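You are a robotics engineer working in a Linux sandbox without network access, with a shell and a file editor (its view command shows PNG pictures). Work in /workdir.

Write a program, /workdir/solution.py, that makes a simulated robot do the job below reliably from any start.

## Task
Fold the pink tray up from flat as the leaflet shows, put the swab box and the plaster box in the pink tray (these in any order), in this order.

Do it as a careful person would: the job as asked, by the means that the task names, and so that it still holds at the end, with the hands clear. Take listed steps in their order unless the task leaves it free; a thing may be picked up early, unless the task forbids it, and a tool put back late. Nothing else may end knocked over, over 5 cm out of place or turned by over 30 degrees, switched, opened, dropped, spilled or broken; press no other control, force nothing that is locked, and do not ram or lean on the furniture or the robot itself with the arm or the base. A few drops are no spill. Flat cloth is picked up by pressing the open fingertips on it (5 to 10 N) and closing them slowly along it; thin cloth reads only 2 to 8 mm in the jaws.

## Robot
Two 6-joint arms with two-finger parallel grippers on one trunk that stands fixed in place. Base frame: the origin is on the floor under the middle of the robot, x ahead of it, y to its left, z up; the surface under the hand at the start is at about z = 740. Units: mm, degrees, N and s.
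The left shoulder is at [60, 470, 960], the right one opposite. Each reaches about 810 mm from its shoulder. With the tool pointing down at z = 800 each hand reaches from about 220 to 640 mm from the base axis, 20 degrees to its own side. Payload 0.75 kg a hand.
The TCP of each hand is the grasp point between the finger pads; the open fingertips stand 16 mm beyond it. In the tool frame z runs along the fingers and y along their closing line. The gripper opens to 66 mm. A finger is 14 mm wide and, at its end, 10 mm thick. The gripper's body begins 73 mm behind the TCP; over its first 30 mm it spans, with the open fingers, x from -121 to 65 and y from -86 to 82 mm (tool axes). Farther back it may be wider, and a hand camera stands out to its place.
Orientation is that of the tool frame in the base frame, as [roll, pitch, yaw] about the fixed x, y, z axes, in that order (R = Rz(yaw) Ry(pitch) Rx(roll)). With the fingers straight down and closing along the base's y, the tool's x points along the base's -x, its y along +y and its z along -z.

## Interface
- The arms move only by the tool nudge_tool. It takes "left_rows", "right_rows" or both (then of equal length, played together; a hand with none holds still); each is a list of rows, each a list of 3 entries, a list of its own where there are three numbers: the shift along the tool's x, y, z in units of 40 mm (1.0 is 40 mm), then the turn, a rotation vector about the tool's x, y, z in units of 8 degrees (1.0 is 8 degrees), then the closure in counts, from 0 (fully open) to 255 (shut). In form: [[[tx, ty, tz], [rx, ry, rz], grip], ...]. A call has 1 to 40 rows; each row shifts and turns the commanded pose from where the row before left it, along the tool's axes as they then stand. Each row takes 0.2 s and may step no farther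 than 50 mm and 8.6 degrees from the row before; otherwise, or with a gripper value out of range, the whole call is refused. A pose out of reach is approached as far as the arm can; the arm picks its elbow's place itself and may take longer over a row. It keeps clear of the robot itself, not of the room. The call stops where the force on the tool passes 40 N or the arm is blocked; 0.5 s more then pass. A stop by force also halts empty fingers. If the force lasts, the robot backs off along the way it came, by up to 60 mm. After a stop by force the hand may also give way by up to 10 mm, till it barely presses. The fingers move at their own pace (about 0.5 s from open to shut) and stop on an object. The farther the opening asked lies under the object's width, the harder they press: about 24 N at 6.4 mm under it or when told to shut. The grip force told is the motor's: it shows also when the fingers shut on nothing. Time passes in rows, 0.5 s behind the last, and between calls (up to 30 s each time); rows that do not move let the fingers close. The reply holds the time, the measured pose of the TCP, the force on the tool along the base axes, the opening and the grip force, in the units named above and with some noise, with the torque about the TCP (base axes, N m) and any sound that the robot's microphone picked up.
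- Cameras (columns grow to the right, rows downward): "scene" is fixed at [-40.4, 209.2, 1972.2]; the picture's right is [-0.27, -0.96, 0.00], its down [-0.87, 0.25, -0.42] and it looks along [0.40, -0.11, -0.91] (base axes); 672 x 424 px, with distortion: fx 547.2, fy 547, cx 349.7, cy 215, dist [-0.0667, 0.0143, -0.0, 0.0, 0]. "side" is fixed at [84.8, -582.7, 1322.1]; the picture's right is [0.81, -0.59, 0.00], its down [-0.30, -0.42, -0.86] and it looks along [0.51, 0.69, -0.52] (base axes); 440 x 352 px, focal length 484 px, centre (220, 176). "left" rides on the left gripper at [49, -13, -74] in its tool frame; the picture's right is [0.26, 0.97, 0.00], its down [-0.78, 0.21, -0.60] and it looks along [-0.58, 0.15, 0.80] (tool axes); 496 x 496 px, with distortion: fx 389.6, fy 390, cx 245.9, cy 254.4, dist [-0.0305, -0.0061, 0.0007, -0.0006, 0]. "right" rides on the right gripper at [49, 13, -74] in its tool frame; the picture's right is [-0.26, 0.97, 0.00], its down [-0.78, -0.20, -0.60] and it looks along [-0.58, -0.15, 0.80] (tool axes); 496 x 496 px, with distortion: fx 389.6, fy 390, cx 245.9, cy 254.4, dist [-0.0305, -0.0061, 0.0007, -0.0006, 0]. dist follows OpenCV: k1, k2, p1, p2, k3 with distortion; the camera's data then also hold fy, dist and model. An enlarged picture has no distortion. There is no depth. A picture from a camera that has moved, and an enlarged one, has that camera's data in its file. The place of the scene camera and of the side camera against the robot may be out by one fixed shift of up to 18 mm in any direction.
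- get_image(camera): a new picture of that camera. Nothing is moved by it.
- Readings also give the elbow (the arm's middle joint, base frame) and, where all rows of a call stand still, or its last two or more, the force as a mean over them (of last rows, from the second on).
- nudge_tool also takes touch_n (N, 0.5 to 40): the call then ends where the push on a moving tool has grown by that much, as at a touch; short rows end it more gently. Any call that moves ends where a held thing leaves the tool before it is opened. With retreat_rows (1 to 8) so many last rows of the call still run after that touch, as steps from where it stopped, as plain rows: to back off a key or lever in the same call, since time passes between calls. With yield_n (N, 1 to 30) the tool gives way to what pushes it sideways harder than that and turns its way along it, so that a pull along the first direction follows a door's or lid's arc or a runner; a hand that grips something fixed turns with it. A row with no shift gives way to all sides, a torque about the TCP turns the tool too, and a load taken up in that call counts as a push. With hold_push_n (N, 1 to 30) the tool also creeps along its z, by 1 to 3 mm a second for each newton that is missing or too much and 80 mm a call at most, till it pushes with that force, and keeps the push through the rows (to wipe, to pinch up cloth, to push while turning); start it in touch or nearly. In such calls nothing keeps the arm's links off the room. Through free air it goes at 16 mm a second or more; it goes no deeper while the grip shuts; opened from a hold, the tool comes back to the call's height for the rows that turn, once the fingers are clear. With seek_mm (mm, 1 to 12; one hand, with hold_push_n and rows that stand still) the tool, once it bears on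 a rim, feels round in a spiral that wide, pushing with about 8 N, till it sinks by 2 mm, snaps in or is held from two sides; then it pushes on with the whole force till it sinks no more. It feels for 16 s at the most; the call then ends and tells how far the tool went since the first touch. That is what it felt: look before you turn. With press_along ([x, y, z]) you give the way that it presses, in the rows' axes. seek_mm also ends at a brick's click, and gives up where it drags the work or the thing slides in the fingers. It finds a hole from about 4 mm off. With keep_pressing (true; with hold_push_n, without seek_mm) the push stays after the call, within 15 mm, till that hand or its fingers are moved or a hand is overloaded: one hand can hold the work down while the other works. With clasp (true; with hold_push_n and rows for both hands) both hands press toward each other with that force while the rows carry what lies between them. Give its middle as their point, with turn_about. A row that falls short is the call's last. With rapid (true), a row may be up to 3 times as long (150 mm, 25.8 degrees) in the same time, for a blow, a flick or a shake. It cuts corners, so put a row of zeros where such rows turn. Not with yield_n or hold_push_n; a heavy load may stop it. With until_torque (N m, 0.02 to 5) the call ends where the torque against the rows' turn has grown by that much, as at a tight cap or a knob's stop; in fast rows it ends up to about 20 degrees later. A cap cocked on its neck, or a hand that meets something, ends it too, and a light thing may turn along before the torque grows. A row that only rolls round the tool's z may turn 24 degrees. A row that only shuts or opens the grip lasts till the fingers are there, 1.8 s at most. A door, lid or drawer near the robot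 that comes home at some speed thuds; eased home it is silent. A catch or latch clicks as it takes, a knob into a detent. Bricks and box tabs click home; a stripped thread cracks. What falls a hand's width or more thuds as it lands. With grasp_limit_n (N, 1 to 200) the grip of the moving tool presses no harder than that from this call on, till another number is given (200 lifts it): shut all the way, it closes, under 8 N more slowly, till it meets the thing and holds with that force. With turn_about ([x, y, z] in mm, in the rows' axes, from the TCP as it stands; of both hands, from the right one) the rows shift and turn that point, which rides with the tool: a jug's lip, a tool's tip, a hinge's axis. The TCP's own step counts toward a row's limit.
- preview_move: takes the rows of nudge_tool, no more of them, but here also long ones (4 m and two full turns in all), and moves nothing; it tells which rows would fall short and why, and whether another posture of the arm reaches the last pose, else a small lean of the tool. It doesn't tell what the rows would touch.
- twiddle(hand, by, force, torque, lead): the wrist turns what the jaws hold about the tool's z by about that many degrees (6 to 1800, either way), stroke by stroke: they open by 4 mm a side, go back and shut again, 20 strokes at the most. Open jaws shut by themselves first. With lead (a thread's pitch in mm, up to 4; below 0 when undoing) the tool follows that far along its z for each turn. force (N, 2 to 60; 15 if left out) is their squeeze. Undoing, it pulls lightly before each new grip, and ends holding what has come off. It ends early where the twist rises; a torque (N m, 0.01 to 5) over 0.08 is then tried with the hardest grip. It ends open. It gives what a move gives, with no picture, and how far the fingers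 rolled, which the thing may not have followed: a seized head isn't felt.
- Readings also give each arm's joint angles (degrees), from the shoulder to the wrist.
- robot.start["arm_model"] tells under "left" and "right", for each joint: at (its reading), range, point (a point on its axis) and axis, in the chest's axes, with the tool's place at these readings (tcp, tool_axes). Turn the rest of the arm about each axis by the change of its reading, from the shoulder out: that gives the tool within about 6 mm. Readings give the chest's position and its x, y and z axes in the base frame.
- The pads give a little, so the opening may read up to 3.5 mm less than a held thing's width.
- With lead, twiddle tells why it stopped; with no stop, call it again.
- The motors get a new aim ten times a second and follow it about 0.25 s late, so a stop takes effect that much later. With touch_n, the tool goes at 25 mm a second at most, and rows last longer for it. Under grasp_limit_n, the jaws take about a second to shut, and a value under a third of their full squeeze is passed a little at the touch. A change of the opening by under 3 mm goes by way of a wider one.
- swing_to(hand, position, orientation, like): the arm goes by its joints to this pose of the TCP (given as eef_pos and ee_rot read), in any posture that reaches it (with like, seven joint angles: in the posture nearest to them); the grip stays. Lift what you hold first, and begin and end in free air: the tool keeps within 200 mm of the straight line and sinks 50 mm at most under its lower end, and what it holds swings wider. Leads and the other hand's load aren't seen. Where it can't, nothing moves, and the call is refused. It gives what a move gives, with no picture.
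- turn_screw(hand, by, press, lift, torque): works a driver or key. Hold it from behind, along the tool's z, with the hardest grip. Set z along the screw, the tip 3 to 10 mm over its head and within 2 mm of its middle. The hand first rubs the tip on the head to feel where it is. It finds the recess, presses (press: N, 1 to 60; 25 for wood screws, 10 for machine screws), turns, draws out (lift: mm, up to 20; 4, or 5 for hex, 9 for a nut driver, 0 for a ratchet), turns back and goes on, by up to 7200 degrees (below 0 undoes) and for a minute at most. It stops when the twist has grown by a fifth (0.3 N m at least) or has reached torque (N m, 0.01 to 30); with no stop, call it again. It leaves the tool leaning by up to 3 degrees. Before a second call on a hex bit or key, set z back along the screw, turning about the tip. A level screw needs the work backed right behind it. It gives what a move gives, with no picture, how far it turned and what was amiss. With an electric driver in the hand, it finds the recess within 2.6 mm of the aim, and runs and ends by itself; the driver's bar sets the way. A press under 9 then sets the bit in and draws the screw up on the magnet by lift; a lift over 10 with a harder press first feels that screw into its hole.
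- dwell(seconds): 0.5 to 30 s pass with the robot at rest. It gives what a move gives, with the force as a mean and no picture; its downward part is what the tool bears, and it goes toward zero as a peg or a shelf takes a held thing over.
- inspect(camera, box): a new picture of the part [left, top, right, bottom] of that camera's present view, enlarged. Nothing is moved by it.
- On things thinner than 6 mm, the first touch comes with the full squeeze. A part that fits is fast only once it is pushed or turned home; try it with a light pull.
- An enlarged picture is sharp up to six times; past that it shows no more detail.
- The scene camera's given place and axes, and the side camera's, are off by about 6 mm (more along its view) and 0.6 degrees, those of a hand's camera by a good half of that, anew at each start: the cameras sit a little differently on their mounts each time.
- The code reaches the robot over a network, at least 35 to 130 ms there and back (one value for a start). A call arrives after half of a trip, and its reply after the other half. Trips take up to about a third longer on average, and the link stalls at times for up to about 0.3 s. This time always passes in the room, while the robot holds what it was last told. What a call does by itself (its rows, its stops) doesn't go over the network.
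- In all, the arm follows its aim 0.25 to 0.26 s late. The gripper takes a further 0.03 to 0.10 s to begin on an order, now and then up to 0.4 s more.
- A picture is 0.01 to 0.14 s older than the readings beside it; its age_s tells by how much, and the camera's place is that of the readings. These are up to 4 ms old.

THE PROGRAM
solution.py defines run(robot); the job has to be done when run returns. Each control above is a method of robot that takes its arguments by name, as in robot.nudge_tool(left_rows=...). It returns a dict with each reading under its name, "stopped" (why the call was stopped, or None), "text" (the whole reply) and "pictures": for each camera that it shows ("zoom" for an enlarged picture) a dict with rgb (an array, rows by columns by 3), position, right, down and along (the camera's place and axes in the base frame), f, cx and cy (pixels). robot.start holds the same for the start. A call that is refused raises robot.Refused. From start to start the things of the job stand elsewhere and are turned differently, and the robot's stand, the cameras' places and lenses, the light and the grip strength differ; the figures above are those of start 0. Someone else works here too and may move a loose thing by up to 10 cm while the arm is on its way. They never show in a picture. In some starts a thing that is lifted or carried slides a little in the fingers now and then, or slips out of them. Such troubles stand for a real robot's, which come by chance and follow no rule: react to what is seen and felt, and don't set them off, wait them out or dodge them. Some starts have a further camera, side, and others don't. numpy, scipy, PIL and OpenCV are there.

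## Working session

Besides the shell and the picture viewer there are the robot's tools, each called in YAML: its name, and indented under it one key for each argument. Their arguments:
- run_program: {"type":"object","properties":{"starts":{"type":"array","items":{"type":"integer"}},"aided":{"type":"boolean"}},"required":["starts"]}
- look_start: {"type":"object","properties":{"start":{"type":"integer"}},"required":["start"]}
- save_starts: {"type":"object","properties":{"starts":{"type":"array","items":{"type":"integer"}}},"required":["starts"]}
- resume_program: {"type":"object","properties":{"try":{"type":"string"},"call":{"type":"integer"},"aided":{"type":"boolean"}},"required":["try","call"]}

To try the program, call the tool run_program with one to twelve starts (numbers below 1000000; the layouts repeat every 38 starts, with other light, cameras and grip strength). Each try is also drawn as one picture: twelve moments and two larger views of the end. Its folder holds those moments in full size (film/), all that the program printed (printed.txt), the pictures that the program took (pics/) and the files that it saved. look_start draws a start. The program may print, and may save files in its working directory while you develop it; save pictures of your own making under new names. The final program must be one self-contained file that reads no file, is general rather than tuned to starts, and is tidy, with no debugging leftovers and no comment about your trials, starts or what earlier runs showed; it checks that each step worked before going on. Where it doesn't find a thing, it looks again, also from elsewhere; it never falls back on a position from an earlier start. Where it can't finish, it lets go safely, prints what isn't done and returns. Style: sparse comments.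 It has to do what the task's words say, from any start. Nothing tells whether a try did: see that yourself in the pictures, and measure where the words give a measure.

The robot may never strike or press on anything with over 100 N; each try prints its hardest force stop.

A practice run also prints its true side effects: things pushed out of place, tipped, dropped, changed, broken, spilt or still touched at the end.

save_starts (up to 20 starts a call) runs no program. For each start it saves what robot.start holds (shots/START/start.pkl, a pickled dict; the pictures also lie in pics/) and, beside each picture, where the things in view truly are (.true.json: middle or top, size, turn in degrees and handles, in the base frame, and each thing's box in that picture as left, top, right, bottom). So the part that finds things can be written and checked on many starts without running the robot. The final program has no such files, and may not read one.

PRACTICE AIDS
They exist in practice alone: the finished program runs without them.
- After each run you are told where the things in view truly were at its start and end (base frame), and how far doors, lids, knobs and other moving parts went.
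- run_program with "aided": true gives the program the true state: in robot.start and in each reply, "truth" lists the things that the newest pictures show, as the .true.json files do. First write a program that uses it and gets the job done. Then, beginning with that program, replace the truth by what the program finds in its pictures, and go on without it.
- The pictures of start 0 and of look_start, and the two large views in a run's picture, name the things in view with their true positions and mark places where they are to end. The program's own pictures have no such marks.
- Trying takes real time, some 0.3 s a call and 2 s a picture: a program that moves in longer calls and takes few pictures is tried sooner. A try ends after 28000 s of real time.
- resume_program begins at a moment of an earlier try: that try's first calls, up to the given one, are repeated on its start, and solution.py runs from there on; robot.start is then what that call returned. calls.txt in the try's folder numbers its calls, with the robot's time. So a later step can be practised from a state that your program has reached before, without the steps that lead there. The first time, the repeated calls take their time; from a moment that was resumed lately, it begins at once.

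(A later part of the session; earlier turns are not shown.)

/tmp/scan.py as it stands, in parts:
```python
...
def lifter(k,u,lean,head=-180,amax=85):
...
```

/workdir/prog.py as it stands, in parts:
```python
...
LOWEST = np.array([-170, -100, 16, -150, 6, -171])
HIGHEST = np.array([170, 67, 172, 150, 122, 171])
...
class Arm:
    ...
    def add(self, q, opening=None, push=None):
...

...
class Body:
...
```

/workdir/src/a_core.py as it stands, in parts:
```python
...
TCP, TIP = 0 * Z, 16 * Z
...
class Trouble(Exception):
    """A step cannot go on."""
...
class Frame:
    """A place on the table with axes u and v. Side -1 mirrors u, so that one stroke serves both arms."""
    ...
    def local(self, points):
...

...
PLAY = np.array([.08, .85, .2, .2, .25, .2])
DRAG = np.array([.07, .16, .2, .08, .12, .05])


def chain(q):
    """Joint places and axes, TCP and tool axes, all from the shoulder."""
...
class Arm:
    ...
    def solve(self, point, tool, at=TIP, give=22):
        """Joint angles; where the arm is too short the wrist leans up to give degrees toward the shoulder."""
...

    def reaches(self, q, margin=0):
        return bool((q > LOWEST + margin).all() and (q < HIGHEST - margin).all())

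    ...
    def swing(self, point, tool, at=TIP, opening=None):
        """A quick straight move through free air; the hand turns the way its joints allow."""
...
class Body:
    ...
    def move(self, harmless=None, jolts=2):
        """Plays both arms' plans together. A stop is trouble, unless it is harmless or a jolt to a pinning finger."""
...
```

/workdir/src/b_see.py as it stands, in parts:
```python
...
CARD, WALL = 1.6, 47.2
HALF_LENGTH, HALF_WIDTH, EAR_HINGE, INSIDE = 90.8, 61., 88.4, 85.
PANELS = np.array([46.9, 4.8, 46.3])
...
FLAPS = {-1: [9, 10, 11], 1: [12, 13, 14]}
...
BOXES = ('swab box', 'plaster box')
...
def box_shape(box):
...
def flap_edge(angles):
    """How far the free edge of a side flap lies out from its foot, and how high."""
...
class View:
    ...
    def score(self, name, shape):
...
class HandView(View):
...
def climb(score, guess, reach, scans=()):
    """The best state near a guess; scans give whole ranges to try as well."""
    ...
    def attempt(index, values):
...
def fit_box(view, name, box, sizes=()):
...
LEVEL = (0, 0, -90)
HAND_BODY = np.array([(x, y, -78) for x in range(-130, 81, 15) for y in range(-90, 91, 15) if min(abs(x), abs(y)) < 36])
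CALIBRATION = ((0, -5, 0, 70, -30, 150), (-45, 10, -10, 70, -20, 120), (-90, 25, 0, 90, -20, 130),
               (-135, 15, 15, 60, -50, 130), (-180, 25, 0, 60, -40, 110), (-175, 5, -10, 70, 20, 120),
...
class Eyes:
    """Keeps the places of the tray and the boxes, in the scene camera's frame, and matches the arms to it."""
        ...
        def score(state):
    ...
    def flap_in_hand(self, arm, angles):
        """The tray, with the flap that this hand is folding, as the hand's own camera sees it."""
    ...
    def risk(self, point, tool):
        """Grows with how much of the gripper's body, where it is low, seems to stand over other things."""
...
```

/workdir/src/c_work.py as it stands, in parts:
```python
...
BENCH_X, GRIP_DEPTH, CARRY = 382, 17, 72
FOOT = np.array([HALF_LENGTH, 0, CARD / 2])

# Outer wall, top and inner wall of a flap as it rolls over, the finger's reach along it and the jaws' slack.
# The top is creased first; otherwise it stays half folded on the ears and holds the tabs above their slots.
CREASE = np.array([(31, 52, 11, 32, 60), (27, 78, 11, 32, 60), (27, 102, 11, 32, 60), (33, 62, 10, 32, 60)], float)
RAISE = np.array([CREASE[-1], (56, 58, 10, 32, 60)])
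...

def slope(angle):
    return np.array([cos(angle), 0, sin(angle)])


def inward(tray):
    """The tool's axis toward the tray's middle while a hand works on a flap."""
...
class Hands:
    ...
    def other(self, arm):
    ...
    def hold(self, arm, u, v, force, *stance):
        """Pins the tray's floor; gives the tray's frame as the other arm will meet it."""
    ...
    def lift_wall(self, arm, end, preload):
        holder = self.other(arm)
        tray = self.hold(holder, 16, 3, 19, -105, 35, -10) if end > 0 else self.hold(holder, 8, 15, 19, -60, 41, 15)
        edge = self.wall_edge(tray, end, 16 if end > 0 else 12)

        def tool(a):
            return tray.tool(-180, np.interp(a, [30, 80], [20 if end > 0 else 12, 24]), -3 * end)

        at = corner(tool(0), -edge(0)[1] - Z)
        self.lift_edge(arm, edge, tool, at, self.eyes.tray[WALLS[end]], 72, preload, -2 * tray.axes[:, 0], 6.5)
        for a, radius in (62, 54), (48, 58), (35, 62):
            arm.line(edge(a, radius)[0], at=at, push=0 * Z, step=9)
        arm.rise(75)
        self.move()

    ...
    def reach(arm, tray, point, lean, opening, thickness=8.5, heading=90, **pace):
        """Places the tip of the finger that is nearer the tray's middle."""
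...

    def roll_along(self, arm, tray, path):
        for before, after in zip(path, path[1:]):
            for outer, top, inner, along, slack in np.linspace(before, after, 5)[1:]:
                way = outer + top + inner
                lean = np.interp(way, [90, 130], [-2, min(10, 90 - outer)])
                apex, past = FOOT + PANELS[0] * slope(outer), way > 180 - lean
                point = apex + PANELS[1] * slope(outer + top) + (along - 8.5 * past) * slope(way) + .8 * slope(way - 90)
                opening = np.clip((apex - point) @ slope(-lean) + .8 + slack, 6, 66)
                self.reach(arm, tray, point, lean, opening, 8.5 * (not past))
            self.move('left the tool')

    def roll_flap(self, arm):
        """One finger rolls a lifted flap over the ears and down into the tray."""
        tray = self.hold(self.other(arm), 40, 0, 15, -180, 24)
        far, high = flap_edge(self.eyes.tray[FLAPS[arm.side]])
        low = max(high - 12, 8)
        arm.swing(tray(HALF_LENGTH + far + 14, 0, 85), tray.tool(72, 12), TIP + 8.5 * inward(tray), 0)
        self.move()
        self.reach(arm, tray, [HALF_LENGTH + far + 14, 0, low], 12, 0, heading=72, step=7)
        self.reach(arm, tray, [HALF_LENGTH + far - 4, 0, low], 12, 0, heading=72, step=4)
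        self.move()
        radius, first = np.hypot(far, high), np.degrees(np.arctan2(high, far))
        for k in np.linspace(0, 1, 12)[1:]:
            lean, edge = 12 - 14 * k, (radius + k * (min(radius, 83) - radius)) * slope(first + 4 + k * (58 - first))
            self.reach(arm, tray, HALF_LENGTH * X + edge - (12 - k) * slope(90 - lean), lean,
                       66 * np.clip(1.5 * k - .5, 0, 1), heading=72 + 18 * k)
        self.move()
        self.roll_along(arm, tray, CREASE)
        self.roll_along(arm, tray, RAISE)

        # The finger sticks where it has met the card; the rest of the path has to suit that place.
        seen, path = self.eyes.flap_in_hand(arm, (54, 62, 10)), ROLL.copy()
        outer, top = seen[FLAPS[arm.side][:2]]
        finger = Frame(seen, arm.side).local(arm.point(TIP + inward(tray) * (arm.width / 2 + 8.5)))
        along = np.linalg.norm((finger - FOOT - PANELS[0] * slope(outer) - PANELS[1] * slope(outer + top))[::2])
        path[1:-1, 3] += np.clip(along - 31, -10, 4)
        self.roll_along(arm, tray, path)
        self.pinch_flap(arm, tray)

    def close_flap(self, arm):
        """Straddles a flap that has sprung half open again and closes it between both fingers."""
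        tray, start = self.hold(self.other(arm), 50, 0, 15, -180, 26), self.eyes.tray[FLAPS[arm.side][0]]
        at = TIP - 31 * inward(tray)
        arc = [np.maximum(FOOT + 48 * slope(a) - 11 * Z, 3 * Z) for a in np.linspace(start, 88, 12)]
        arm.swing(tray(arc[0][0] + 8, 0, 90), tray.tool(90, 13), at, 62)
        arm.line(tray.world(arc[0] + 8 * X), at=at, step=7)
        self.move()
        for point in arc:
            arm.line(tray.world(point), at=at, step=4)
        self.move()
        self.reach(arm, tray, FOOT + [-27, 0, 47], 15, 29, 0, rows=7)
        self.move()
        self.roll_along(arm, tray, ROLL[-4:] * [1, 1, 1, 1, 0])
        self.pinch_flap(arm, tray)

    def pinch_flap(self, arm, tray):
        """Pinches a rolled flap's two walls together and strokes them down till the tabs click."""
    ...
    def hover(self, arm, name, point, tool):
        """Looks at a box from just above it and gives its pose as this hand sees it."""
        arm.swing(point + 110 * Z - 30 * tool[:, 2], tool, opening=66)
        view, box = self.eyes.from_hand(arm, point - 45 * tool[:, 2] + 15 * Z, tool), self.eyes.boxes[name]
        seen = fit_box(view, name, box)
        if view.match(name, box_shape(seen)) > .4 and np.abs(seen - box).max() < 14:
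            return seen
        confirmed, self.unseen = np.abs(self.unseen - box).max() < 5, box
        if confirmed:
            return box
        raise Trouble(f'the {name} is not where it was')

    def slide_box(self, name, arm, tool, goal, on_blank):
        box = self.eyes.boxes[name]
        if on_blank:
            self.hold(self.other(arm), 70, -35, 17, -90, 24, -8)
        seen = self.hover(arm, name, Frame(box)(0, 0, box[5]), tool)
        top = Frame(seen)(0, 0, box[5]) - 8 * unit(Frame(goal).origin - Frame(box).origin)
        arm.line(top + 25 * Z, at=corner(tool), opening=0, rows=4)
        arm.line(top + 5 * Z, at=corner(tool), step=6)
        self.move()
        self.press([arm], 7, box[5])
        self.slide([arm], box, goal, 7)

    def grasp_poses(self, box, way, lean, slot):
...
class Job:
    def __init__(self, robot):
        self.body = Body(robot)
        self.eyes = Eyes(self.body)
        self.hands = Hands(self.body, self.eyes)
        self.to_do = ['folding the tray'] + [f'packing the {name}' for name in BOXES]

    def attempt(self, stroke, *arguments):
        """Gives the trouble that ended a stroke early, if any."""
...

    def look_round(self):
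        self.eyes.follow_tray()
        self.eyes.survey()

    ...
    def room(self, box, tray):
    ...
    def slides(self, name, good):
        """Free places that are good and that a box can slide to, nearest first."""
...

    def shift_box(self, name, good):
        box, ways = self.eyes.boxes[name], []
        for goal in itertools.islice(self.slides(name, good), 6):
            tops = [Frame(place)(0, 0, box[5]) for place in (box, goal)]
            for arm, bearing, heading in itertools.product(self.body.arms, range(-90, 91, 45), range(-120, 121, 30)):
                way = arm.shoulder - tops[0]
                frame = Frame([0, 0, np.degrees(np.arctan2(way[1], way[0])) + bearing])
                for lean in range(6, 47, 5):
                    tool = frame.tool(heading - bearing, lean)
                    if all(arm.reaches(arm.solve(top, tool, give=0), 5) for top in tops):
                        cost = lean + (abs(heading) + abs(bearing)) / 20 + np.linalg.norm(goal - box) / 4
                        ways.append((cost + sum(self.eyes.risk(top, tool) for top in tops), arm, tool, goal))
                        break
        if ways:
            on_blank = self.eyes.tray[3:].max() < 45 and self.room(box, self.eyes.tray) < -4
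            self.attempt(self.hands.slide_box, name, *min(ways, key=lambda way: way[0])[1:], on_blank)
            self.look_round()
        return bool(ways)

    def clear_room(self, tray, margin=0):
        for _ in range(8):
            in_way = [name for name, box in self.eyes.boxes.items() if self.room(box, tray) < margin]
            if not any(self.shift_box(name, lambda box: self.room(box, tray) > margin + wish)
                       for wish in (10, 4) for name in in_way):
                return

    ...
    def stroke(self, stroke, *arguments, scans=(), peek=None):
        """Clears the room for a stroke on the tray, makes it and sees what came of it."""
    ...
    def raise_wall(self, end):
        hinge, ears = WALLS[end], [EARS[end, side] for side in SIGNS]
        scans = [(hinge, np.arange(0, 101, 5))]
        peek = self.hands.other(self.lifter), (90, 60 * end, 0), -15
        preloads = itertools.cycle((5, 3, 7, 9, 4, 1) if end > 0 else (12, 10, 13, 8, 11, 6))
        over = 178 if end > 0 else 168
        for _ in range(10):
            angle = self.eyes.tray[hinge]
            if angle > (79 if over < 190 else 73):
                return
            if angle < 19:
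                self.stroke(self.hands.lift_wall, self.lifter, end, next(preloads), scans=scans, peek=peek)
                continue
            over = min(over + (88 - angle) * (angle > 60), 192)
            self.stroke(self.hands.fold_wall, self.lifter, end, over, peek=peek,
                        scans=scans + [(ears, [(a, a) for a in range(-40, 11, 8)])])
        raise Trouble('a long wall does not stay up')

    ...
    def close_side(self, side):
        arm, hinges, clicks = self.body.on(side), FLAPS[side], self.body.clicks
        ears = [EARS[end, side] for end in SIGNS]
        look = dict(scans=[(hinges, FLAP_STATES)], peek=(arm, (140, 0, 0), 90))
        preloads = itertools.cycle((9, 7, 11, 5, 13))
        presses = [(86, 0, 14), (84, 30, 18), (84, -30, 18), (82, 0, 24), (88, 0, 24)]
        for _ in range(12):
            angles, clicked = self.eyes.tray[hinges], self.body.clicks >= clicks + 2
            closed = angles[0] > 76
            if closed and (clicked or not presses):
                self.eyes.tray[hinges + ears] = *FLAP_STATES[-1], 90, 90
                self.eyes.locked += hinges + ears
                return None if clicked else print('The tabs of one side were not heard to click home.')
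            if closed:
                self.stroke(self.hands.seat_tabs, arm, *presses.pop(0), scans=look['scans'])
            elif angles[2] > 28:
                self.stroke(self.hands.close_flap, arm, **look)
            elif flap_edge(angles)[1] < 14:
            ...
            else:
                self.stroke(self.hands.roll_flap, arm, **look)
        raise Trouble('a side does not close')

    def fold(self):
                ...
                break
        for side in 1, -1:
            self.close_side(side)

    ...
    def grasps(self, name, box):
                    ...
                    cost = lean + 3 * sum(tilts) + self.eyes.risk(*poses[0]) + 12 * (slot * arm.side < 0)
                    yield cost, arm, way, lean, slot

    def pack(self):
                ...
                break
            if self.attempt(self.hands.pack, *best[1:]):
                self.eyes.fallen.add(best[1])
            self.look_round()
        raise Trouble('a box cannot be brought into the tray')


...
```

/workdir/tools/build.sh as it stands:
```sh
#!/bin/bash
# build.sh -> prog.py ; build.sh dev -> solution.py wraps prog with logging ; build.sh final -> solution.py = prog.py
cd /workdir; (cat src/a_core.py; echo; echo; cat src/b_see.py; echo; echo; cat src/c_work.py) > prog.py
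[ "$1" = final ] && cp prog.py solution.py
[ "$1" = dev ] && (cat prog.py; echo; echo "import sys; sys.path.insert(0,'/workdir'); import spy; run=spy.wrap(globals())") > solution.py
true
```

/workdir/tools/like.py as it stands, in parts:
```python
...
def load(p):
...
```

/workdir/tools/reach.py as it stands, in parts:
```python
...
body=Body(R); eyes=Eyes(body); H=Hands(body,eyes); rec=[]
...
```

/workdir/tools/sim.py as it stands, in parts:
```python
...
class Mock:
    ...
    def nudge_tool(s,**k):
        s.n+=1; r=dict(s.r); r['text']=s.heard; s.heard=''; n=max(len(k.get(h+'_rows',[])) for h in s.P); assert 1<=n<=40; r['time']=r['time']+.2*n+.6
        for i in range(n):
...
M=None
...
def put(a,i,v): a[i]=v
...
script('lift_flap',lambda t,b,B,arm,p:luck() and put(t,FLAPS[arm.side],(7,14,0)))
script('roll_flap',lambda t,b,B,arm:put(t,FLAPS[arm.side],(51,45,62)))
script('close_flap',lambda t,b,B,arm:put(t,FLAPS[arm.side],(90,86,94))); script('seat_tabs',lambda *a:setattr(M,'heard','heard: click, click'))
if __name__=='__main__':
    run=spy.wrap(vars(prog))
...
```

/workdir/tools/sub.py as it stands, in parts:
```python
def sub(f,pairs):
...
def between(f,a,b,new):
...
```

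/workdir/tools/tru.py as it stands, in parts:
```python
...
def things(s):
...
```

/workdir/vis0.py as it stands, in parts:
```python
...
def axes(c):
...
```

View /workdir/view/a.png

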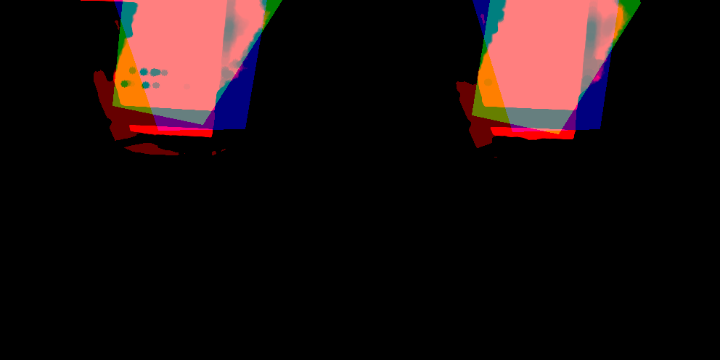

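```bash
cd /workdir && cp -r src state/src_059 && cat tools/sub.py && python - <<'E'
import sys; sys.path.insert(0,'tools')
from sub import sub,between
f='src/c_work.py'
between(f,"# Outer wall, top and inner wall of a flap as it rolls over","def slope(angle):",'''# A flap as it rolls over: outer wall, top, inner wall; the finger's reach along it, lean, jaws' slack and push.
ROLL = np.array([(33, 50, 11, 32, -2, 60, 0), (58, 50, 10, 32, 6, 60, 0), (80, 50, 10, 32, 10, 60, 0),
                 (88, 58, 10, 32, 2, 60, 0), (89, 80, 11, 32, 1, 30, 0), (89, 97, 16, 32, 1, 12, 0),
                 (89, 103, 30, 33, 1, 4, 0), (90, 102, 45, 40, 0, 1, 0), (89, 100, 56, 49, 1, 0, 0)], float)

# Until one side is shut the ears stand high and would keep the top half folded, so shut fingers crease it on them.
SHUT = -60
FIRST_ROLL = np.r_[[(33, 50, 11, 32, -2, SHUT, 0), (58, 50, 10, 32, 6, SHUT, 0), (80, 50, 10, 32, 14, SHUT, 0),
                    (86, 58, 10, 32, 18, SHUT, 0), (87, 80, 10, 32, 18, SHUT, 13), (88, 100, 10, 32, 18, SHUT, 17),
                    (88, 86, 8, 32, 3, SHUT, 4), (88, 83, 8, 32, -4, -28, 0), (88, 83, 9, 32, -4, -7, 0),
                    (88, 84, 10, 32, -3, 14, 0)], ROLL[-4:]]


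''')
between(f,"    def roll_along(self, arm, tray, path):","    def close_flap(self, arm):",'''    def roll_along(self, arm, tray, path):
        for before, after in zip(path, path[1:]):
            for outer, top, inner, along, lean, slack, force in np.linspace(before, after, 5)[1:]:
                way, apex = outer + top + inner, FOOT + PANELS[0] * slope(outer)
                heel = (way > 180 - lean) * (17 if slack == SHUT else 8.5)
                point = apex + PANELS[1] * slope(outer + top) + (along - heel) * slope(way) + .8 * slope(way - 90)
                opening = np.clip((apex - point) @ slope(-lean) + .8 + slack, 0, 66)
                self.reach(arm, tray, point, lean, opening, 8.5 - heel, push=-force * Z)
            self.move('left the tool')

    def roll_flap(self, arm, path):
        """A fingertip rolls a lifted flap over the ears and down into the tray."""
        tray, path = self.hold(self.other(arm), 44, 0, 15, -180, 24), path.copy()
        far, high = flap_edge(self.eyes.tray[FLAPS[arm.side]])
        low = max(high - 12, 8)
        arm.swing(tray(HALF_LENGTH + far + 14, 0, 85), tray.tool(72, 12), TIP + 8.5 * inward(tray), 0)
        self.move()
        self.reach(arm, tray, [HALF_LENGTH + far + 14, 0, low], 12, 0, heading=72, step=7)
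        self.reach(arm, tray, [HALF_LENGTH + far - 4, 0, low], 12, 0, heading=72, step=4)
        self.move()
        radius, first = np.hypot(far, high), np.degrees(np.arctan2(high, far))
        for k in np.linspace(0, 1, 12)[1:]:
            lean, edge = 12 - 14 * k, (radius + k * (min(radius, 83) - radius)) * slope(first + 4 + k * (58 - first))
            self.reach(arm, tray, HALF_LENGTH * X + edge - (12 - k) * slope(90 - lean), lean,
                       66 * np.clip(1.5 * k - .5, 0, 1) * (path[0, 5] > 0), heading=72 + 18 * k)
        self.move()
        self.roll_along(arm, tray, path[:2])

        # The finger sticks where it has met the card; the rest of the path has to suit that place.
        seen = self.eyes.flap_in_hand(arm, (55, 56, 11))
        outer = seen[FLAPS[arm.side][0]]
        if outer < 38:
            raise Trouble('the flap does not rise with the finger')
        finger = Frame(seen, arm.side).local(arm.point(TIP + inward(tray) * (arm.width / 2 + 8.5)))
        along = np.linalg.norm((finger - FOOT - PANELS[0] * slope(outer) - PANELS[1] * slope(outer + 56))[::2])
        path[2:-1, 3] += np.clip(along - 31, -10, 4)
        self.roll_along(arm, tray, path[1:])
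        self.pinch_flap(arm, tray)

''')
sub(f,[("ROLL[-4:] * [1, 1, 1, 1, 0]","ROLL[-4:] * [1, 1, 1, 1, 1, 0, 0]"),
("self.stroke(self.hands.roll_flap, arm, **look)","self.stroke(self.hands.roll_flap, arm, ROLL if self.eyes.locked else FIRST_ROLL, **look)"),
("""        for side in 1, -1:
            self.close_side(side)""","""        for side in self.lifter.side, -self.lifter.side:
            self.close_side(side)"""),
("preload, -2 * tray.axes[:, 0], 6.5)","preload, -2 * tray.axes[:, 0], 8 + 1.5 * end)"),
("(5, 3, 7, 9, 4, 1) if end > 0","(4, 6, 3, 8, 5, 1) if end > 0"),
("""        seen = fit_box(view, name, box)
        if view.match""","""        seen = climb(lambda box: view.score(name, box_shape(box)), box, [12, 12, 2, 0, 0, 0])
        if view.match"""),
("""            self.hold(self.other(arm), 70, -35, 17, -90, 24, -8)""","""            self.hold(self.other(arm), *ASIDE[:2], 17, *ASIDE[2:])"""),
("FOOT = np.array([HALF_LENGTH, 0, CARD / 2])\n","FOOT = np.array([HALF_LENGTH, 0, CARD / 2])\n\n# Place and stance of a finger that pins the blank while a box is slid off it.\nASIDE = 70, -35, -90, 24, -8\n"),
])
between(f,"    def shift_box(self, name, good):","    def clear_room(self","""    def crowds_holder(self, arm, point, tool):
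        holder = self.hands.other(arm)
        tray = Frame(self.eyes.tray, holder.side)
        held = holder.outline(tray(*ASIDE[:2], 0), tray.tool(*ASIDE[2:]))
        return np.linalg.norm(held - arm.outline(point, tool)[:, None], axis=2).min() < 75

    def shift_box(self, name, good):
        box, ways = self.eyes.boxes[name], []
        on_blank = self.eyes.tray[3:].max() < 45 and self.room(box, self.eyes.tray) < -4
        for goal in itertools.islice(self.slides(name, good), 6):
            tops = [Frame(place)(0, 0, box[5]) for place in (box, goal)]
            for arm, bearing, heading in itertools.product(self.body.arms, range(-90, 91, 45), range(-120, 121, 30)):
                way = arm.shoulder - tops[0]
                frame = Frame([0, 0, np.degrees(np.arctan2(way[1], way[0])) + bearing])
                for lean in range(6, 47, 5):
                    tool = frame.tool(heading - bearing, lean)
                    if all(arm.reaches(arm.solve(top, tool, give=0), 5) for top in tops):
                        cost = lean + (abs(heading) + abs(bearing)) / 20 + np.linalg.norm(goal - box) / 4
                        if not (on_blank and any(self.crowds_holder(arm, top, tool) for top in tops)):
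                            ways.append((cost + sum(self.eyes.risk(top, tool) for top in tops), arm, tool, goal))
                        break
        if ways:
            self.attempt(self.hands.slide_box, name, *min(ways, key=lambda way: way[0])[1:], on_blank)
            self.look_round()
        return bool(ways)

""")
sub('src/b_see.py',[("HAND_BODY = np.array([(x, y, -78) for x in range(-130, 81, 15) for y in range(-90, 91, 15) if min(abs(x), abs(y)) < 36])\n","")])
sub('src/a_core.py',[("DRAG = np.array([.07, .16, .2, .08, .12, .05])\n","DRAG = np.array([.07, .16, .2, .08, .12, .05])\nHAND_BODY = np.array([(x, y, -78) for x in range(-130, 81, 15) for y in range(-90, 91, 15) if min(abs(x), abs(y)) < 36])\n"),
("    def reaches(self, q, margin=0):",'''    def outline(self, point, tool):
        """Points that stand for the gripper and the forearm."""
        places, _, tcp, tool = chain(self.solve(point, tool))
        links = np.linspace(tcp, places[4], 8), np.linspace(places[4], places[2], 8)
        return self.shoulder + np.concatenate([tcp + HAND_BODY @ tool.T, *links])

    def reaches(self, q, margin=0):''')])
sub('tools/sim.py',[("lambda t,b,B,arm:put(t,FLAPS[arm.side],(51,45,62))","lambda t,b,B,arm,p:put(t,FLAPS[arm.side],(51,45,62))"),
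("        s.n+=1; r=dict(s.r); r['text']=s.heard;","        if len(k)==1 and s.name and s.rng.random()<.02:\n            o='left' if 'right_rows' in k else 'right'; s.P=dict(s.now); s.n+=1; return dict(s.r,stopped=f'stopped in row 1 ({o} hand): the force on the tool passed its limit at 40 N',text='stopped')\n        s.n+=1; r=dict(s.r); r['text']=s.heard;")])
E
tools/build.sh dev; sed -n 40,60p tools/reach.py; (python tools/sim.py 1 & python tools/sim.py 10; wait)
```

```text
def sub(f,pairs):
    s=open(f).read()
    for a,b in pairs:
        assert s.count(a)==1,(s.count(a),a)
        s=s.replace(a,b)
    open(f,'w').write(s)
def between(f,a,b,new):
    s=open(f).read(); i=s.index(a); j=s.index(b,i); open(f,'w').write(s[:i]+new+s[j:])
        for y in(-120,-70,-10,10,70,140):
            st,f=S(y)[k]
            m=min((trial([x,y,yaw]+st,f)+(x,yaw) for x in(373,420) for yaw in(-98,-82)),key=lambda t:t[0])
            row.append(f'{y}:{m[0]:.0f}'+(f'({m[1]}{m[2]}={m[3][m[2]]:.0f} L{m[4]} x{m[5]} {m[6]})' if m[0]<1.9 else ''))
        print(k,*row)
1 | bench [378 -60 -90] right shift [0 0 -1] | slide_box: the left hand cannot reach its work | slide_box: the left hand cannot reach its work | slide_box: the left hand cannot reach its work | slide_box: the left hand cannot reach its work | slide_box: the left hand cannot reach its work | slide_box: the left hand cannot reach its work | slide_box: the left hand cannot reach its work | slide_box: the left hand cannot reach its work | roll_flap: the flap does not rise with the finger | roll_flap: the flap does not rise with the finger | roll_flap: the flap does not rise with the finger | roll_flap: the flap does not rise with the finger | roll_flap: the flap does not rise with the finger | roll_flap: the flap does not rise with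 the finger | roll_flap: the flap does not rise with the finger | roll_flap: the flap does not rise with the finger | roll_flap: the flap does not rise with the finger | roll_flap: the flap does not rise with the finger | roll_flap: the flap does not rise with the finger | Stopped because a side does not close. Not done: folding the tray, packing the swab box, packing the plaster b | END calls 468 t1175 real 213 cpu 204 clicks 0 | slides 17 drags 1
10 | bench [396 88 -90] left shift [2 1 -9] | fold_ear: a move was cut short (stopped in row 1 (left hand): the force on the tool passed its limit at 40 N) | roll_flap: the flap does not rise with the finger | roll_flap: the flap does not rise with the finger | roll_flap: the flap does not rise with the finger | roll_flap: the flap does not rise with the finger | roll_flap: a move was cut short (stopped in row 1 (left hand): the force on the tool passed its limit at 40 N) | roll_flap: the flap does not rise with the finger | roll_flap: the flap does not rise with the finger | roll_flap: the flap does not rise with the finger | roll_flap: the flap does not rise with the finger | roll_flap: the flap does not rise with the finger | Stopped because a side does not close. Not done: folding the tray, packing the swab box, packing the plaster b | END calls 416 t1147 real 248 cpu 238 clicks 0 | slides 1 drags 1
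```

```bash
cd /workdir && head -12 /tmp/sim/1/log.txt | cut -c1-200; grep -n "slide_box" /tmp/sim/1/log.txt | cut -c1-120 | head -30; awk '$1>=20 && $1<=36' /tmp/sim/1/calls.log | cut -c1-120
```

```text
    see [355 60 -70] d[-4.3 -10.4 -0.1] true[0 0 0 0 0 0 0 0 0 0 0 0]  m0.99 
    see [355 60 -70] d[-4.3 -10.3 -0.1] true[0 0 0 0 0 0 0 0 0 0 0 0]  m0.98 
  cal left 3 off[-0.2 0.2 0.0 -0.0 -0.1 -0.1] sag[-0.02 -0.00 0.05 0.09] bp[-2.9 -9.3 -0.7] mp[-0.4 -0.0 -0.4]
    see [355 60 -70] d[-4.3 -10.3 -0.1] true[0 0 0 0 0 0 0 0 0 0 0 0]  m0.98 
  cal right 3 off[-0.1 -0.0 -0.1 0.0 0.0 -0.0] sag[0.01 0.01 -0.01 0.01] bp[-4.7 -9.9 -0.1] mp[-0.5 -0.1 0.3]
    boxes [527 -6 -9 54 86 36] m1.00 d[-1 -0 0] z758 t0 [554 -176 4 54 86 36] m1.00 d[-1 0 0] z758 t0
bench [378 -60 -90] right shift [0 0 -1]
slide_box: the left hand cannot reach its work
23-23 t32 slide_box swab box right  [547 4 -9 54 86 36] 1 FAILED 
    see [355 60 -70] d[-4.3 -10.3 -0.1] true[0 0 0 0 0 0 0 0 0 0 0 0]  m0.98 
    boxes [527 -6 -9 54 86 36] m1.00 d[-1 -0 0] z758 t0 [554 -176 4 54 86 36] m1.00 d[-1 0 0] z758 t0
slide_box: the left hand cannot reach its work
8:slide_box: the left hand cannot reach its work
9:23-23 t32 slide_box swab box right  [547 4 -9 54 86 36] 1 FAILED 
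12:slide_box: the left hand cannot reach its work
13:27-27 t32 slide_box swab box right  [547 4 -9 54 86 36] 1 FAILED 
16:slide_box: the left hand cannot reach its work
17:31-31 t32 slide_box swab box right  [547 4 -9 54 86 36] 1 FAILED 
20:slide_box: the left hand cannot reach its work
21:35-35 t32 slide_box swab box right  [547 4 -9 54 86 36] 1 FAILED 
24:slide_box: the left hand cannot reach its work
25:39-39 t32 slide_box swab box right  [547 4 -9 54 86 36] 1 FAILED 
28:slide_box: the left hand cannot reach its work
29:43-43 t32 slide_box swab box right  [547 4 -9 54 86 36] 1 FAILED 
32:slide_box: the left hand cannot reach its work
33:47-47 t32 slide_box swab box right  [547 4 -9 54 86 36] 1 FAILED 
36:slide_box: the left hand cannot reach its work
37:51-51 t32 slide_box swab box right  [547 4 -9 54 86 36] 1 FAILED 
44:89-102 t91 slide_box swab box left  [547 3 -9 54 86 36] 0  
```

```bash
cd /workdir && python - <<'E'
import sys,pickle; sys.path[:0]=['/workdir','/workdir/tools']
from prog import *
import tru
class R: start=pickle.load(open('/workdir/shots/0/start.pkl','rb')); Refused=RuntimeError
body=Body(R)
T=[]
for n in range(38):
    th={}
    for k in(n+38,n): th.update(tru.things(k))
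    c,y=tru.frame(th); T.append(np.r_[c,y])
for st in [(70,-35,-90,24,-8),(70,0,-90,24,-8),(70,-35,-90,15,-8),(70,-20,-90,20,0),(70,-35,-135,24,-8),(70,-20,-120,20,0),(50,-10,-90,20,0),(50,-10,-110,18,0),(60,-10,-180,24,0)]:
    bad=[]
    for i,t in enumerate(T):
        for a in body.arms:
            f=Frame(t,a.side)
            for z in (0,85):
                q=a.solve(f(st[0],st[1],z),f.tool(*st[2:])); m=np.minimum(q-LOWEST,HIGHEST-q)
                if m.min()<2: bad.append((i,a.name[0],z,int(m.argmin()),int(q[m.argmin()])))
    print(st,len(bad),bad[:7])
E
```

```text
(70, -35, -90, 24, -8) 6 [(1, 'l', 0, 4, 3), (8, 'l', 0, 4, 5), (15, 'r', 0, 4, 6), (18, 'l', 0, 4, 3), (30, 'l', 0, 4, 2), (34, 'r', 0, 4, 6)]
(70, 0, -90, 24, -8) 4 [(1, 'l', 0, 4, 4), (18, 'l', 0, 4, 6), (30, 'l', 0, 4, 1), (34, 'r', 0, 4, 7)]
(70, -35, -90, 15, -8) 0 []
(70, -20, -90, 20, 0) 0 []
(70, -35, -135, 24, -8) 9 [(1, 'l', 0, 4, 3), (3, 'r', 0, 5, -179), (6, 'r', 0, 5, 174), (8, 'l', 0, 4, 5), (15, 'r', 0, 4, 6), (18, 'l', 0, 4, 3), (25, 'r', 0, 5, 169)]
(70, -20, -120, 20, 0) 0 []
(50, -10, -90, 20, 0) 0 []
(50, -10, -110, 18, 0) 0 []
(60, -10, -180, 24, 0) 16 [(2, 'r', 0, 5, -173), (2, 'r', 85, 5, -174), (3, 'r', 0, 5, 174), (3, 'r', 85, 5, 176), (6, 'r', 0, 5, 178), (6, 'r', 85, 5, 178), (25, 'r', 0, 5, -171)]
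```

```bash
cd /workdir && python - <<'E'
import sys; sys.path.insert(0,'tools')
from sub import sub,between
f='src/c_work.py'
sub(f,[("ASIDE = 70, -35, -90, 24, -8","ASIDE = 70, -35, -90, 15, -8"),
("""        self.to_do = ['folding the tray'] + [f'packing the {name}' for name in BOXES]
""","""        self.to_do = ['folding the tray'] + [f'packing the {name}' for name in BOXES]
        self.failures = []
"""),
("""    def look_round(self):""",'''    def distrust(self, arm, tool):
        """A way of handling a box costs more each time that it has failed."""
        return 12 * sum(arm is other and np.abs(tool - tried).max() < .3 for other, tried in self.failures)

    def look_round(self):'''),
("""                        cost = lean + (abs(heading) + abs(bearing)) / 20 + np.linalg.norm(goal - box) / 4
                        if not (on_blank and any(self.crowds_holder(arm, top, tool) for top in tops)):
                            ways.append((cost + sum(self.eyes.risk(top, tool) for top in tops), arm, tool, goal))
                        break
        if ways:
            self.attempt(self.hands.slide_box, name, *min(ways, key=lambda way: way[0])[1:], on_blank)
""","""                        cost = lean + (abs(heading) + abs(bearing)) / 20 + np.linalg.norm(goal - box) / 4
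                        cost += sum(self.eyes.risk(top, tool) for top in tops) + self.distrust(arm, tool)
                        if not (on_blank and any(self.crowds_holder(arm, top, tool) for top in tops)):
                            ways.append((cost, arm, tool, goal))
                        break
        if ways:
            _, arm, tool, goal = min(ways, key=lambda way: way[0])
            if self.attempt(self.hands.slide_box, name, arm, tool, goal, on_blank):
                self.failures.append((arm, tool))
"""),
("yield cost, arm, way, lean, slot","yield cost + self.distrust(arm, poses[0][1]), arm, way, lean, slot"),
("""            if self.attempt(self.hands.pack, *best[1:]):
                self.eyes.fallen.add(best[1])
""","""            _, name, arm, *grasp = best
            if self.attempt(self.hands.pack, name, arm, *grasp):
                self.eyes.fallen.add(name)
                self.failures.append((arm, self.hands.grasp_poses(self.eyes.boxes[name], *grasp)[0][1]))
""")])
sub('tools/sim.py',[("if __name__=='__main__':","fih=Eyes.flap_in_hand\ndef fih2(e,arm,a):\n    put(M.tray,FLAPS[arm.side],(55,56,11)); return fih(e,arm,a)\nEyes.flap_in_hand=fih2\nif __name__=='__main__':")])
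E
tools/build.sh dev; (python tools/sim.py 1 & python tools/sim.py 10; wait); grep -h FLAP /tmp/sim/{1,10}/log.txt
```

```text
1 | bench [378 -60 -90] right shift [0 0 -1] | END calls 428 t1041 real 113 cpu 112 clicks 4 | slides 2 drags 1 | tray 5 pack
10 | bench [396 88 -90] left shift [2 1 -9] | fold_ear: a move was cut short (stopped in row 1 (left hand): the force on the tool passed its limit at 40 N) | END calls 440 t1127 real 197 cpu 194 clicks 4 | slides 1 drags 1 | tray 5 pack
    FLAP 239 [55 55 11] true [55 56 11] d[0.0 -0.2]
    FLAP 319 [55 54 11] true [55 56 11] d[0.0 -0.4]
    FLAP 270 [55 55 11] true [55 56 11] d[1.2 0.2]
    FLAP 352 [55 56 11] true [55 56 11] d[-0.1 0.3]
```

```bash
cd /workdir && cp -r src state/src_060
```

```text
(no output)
```

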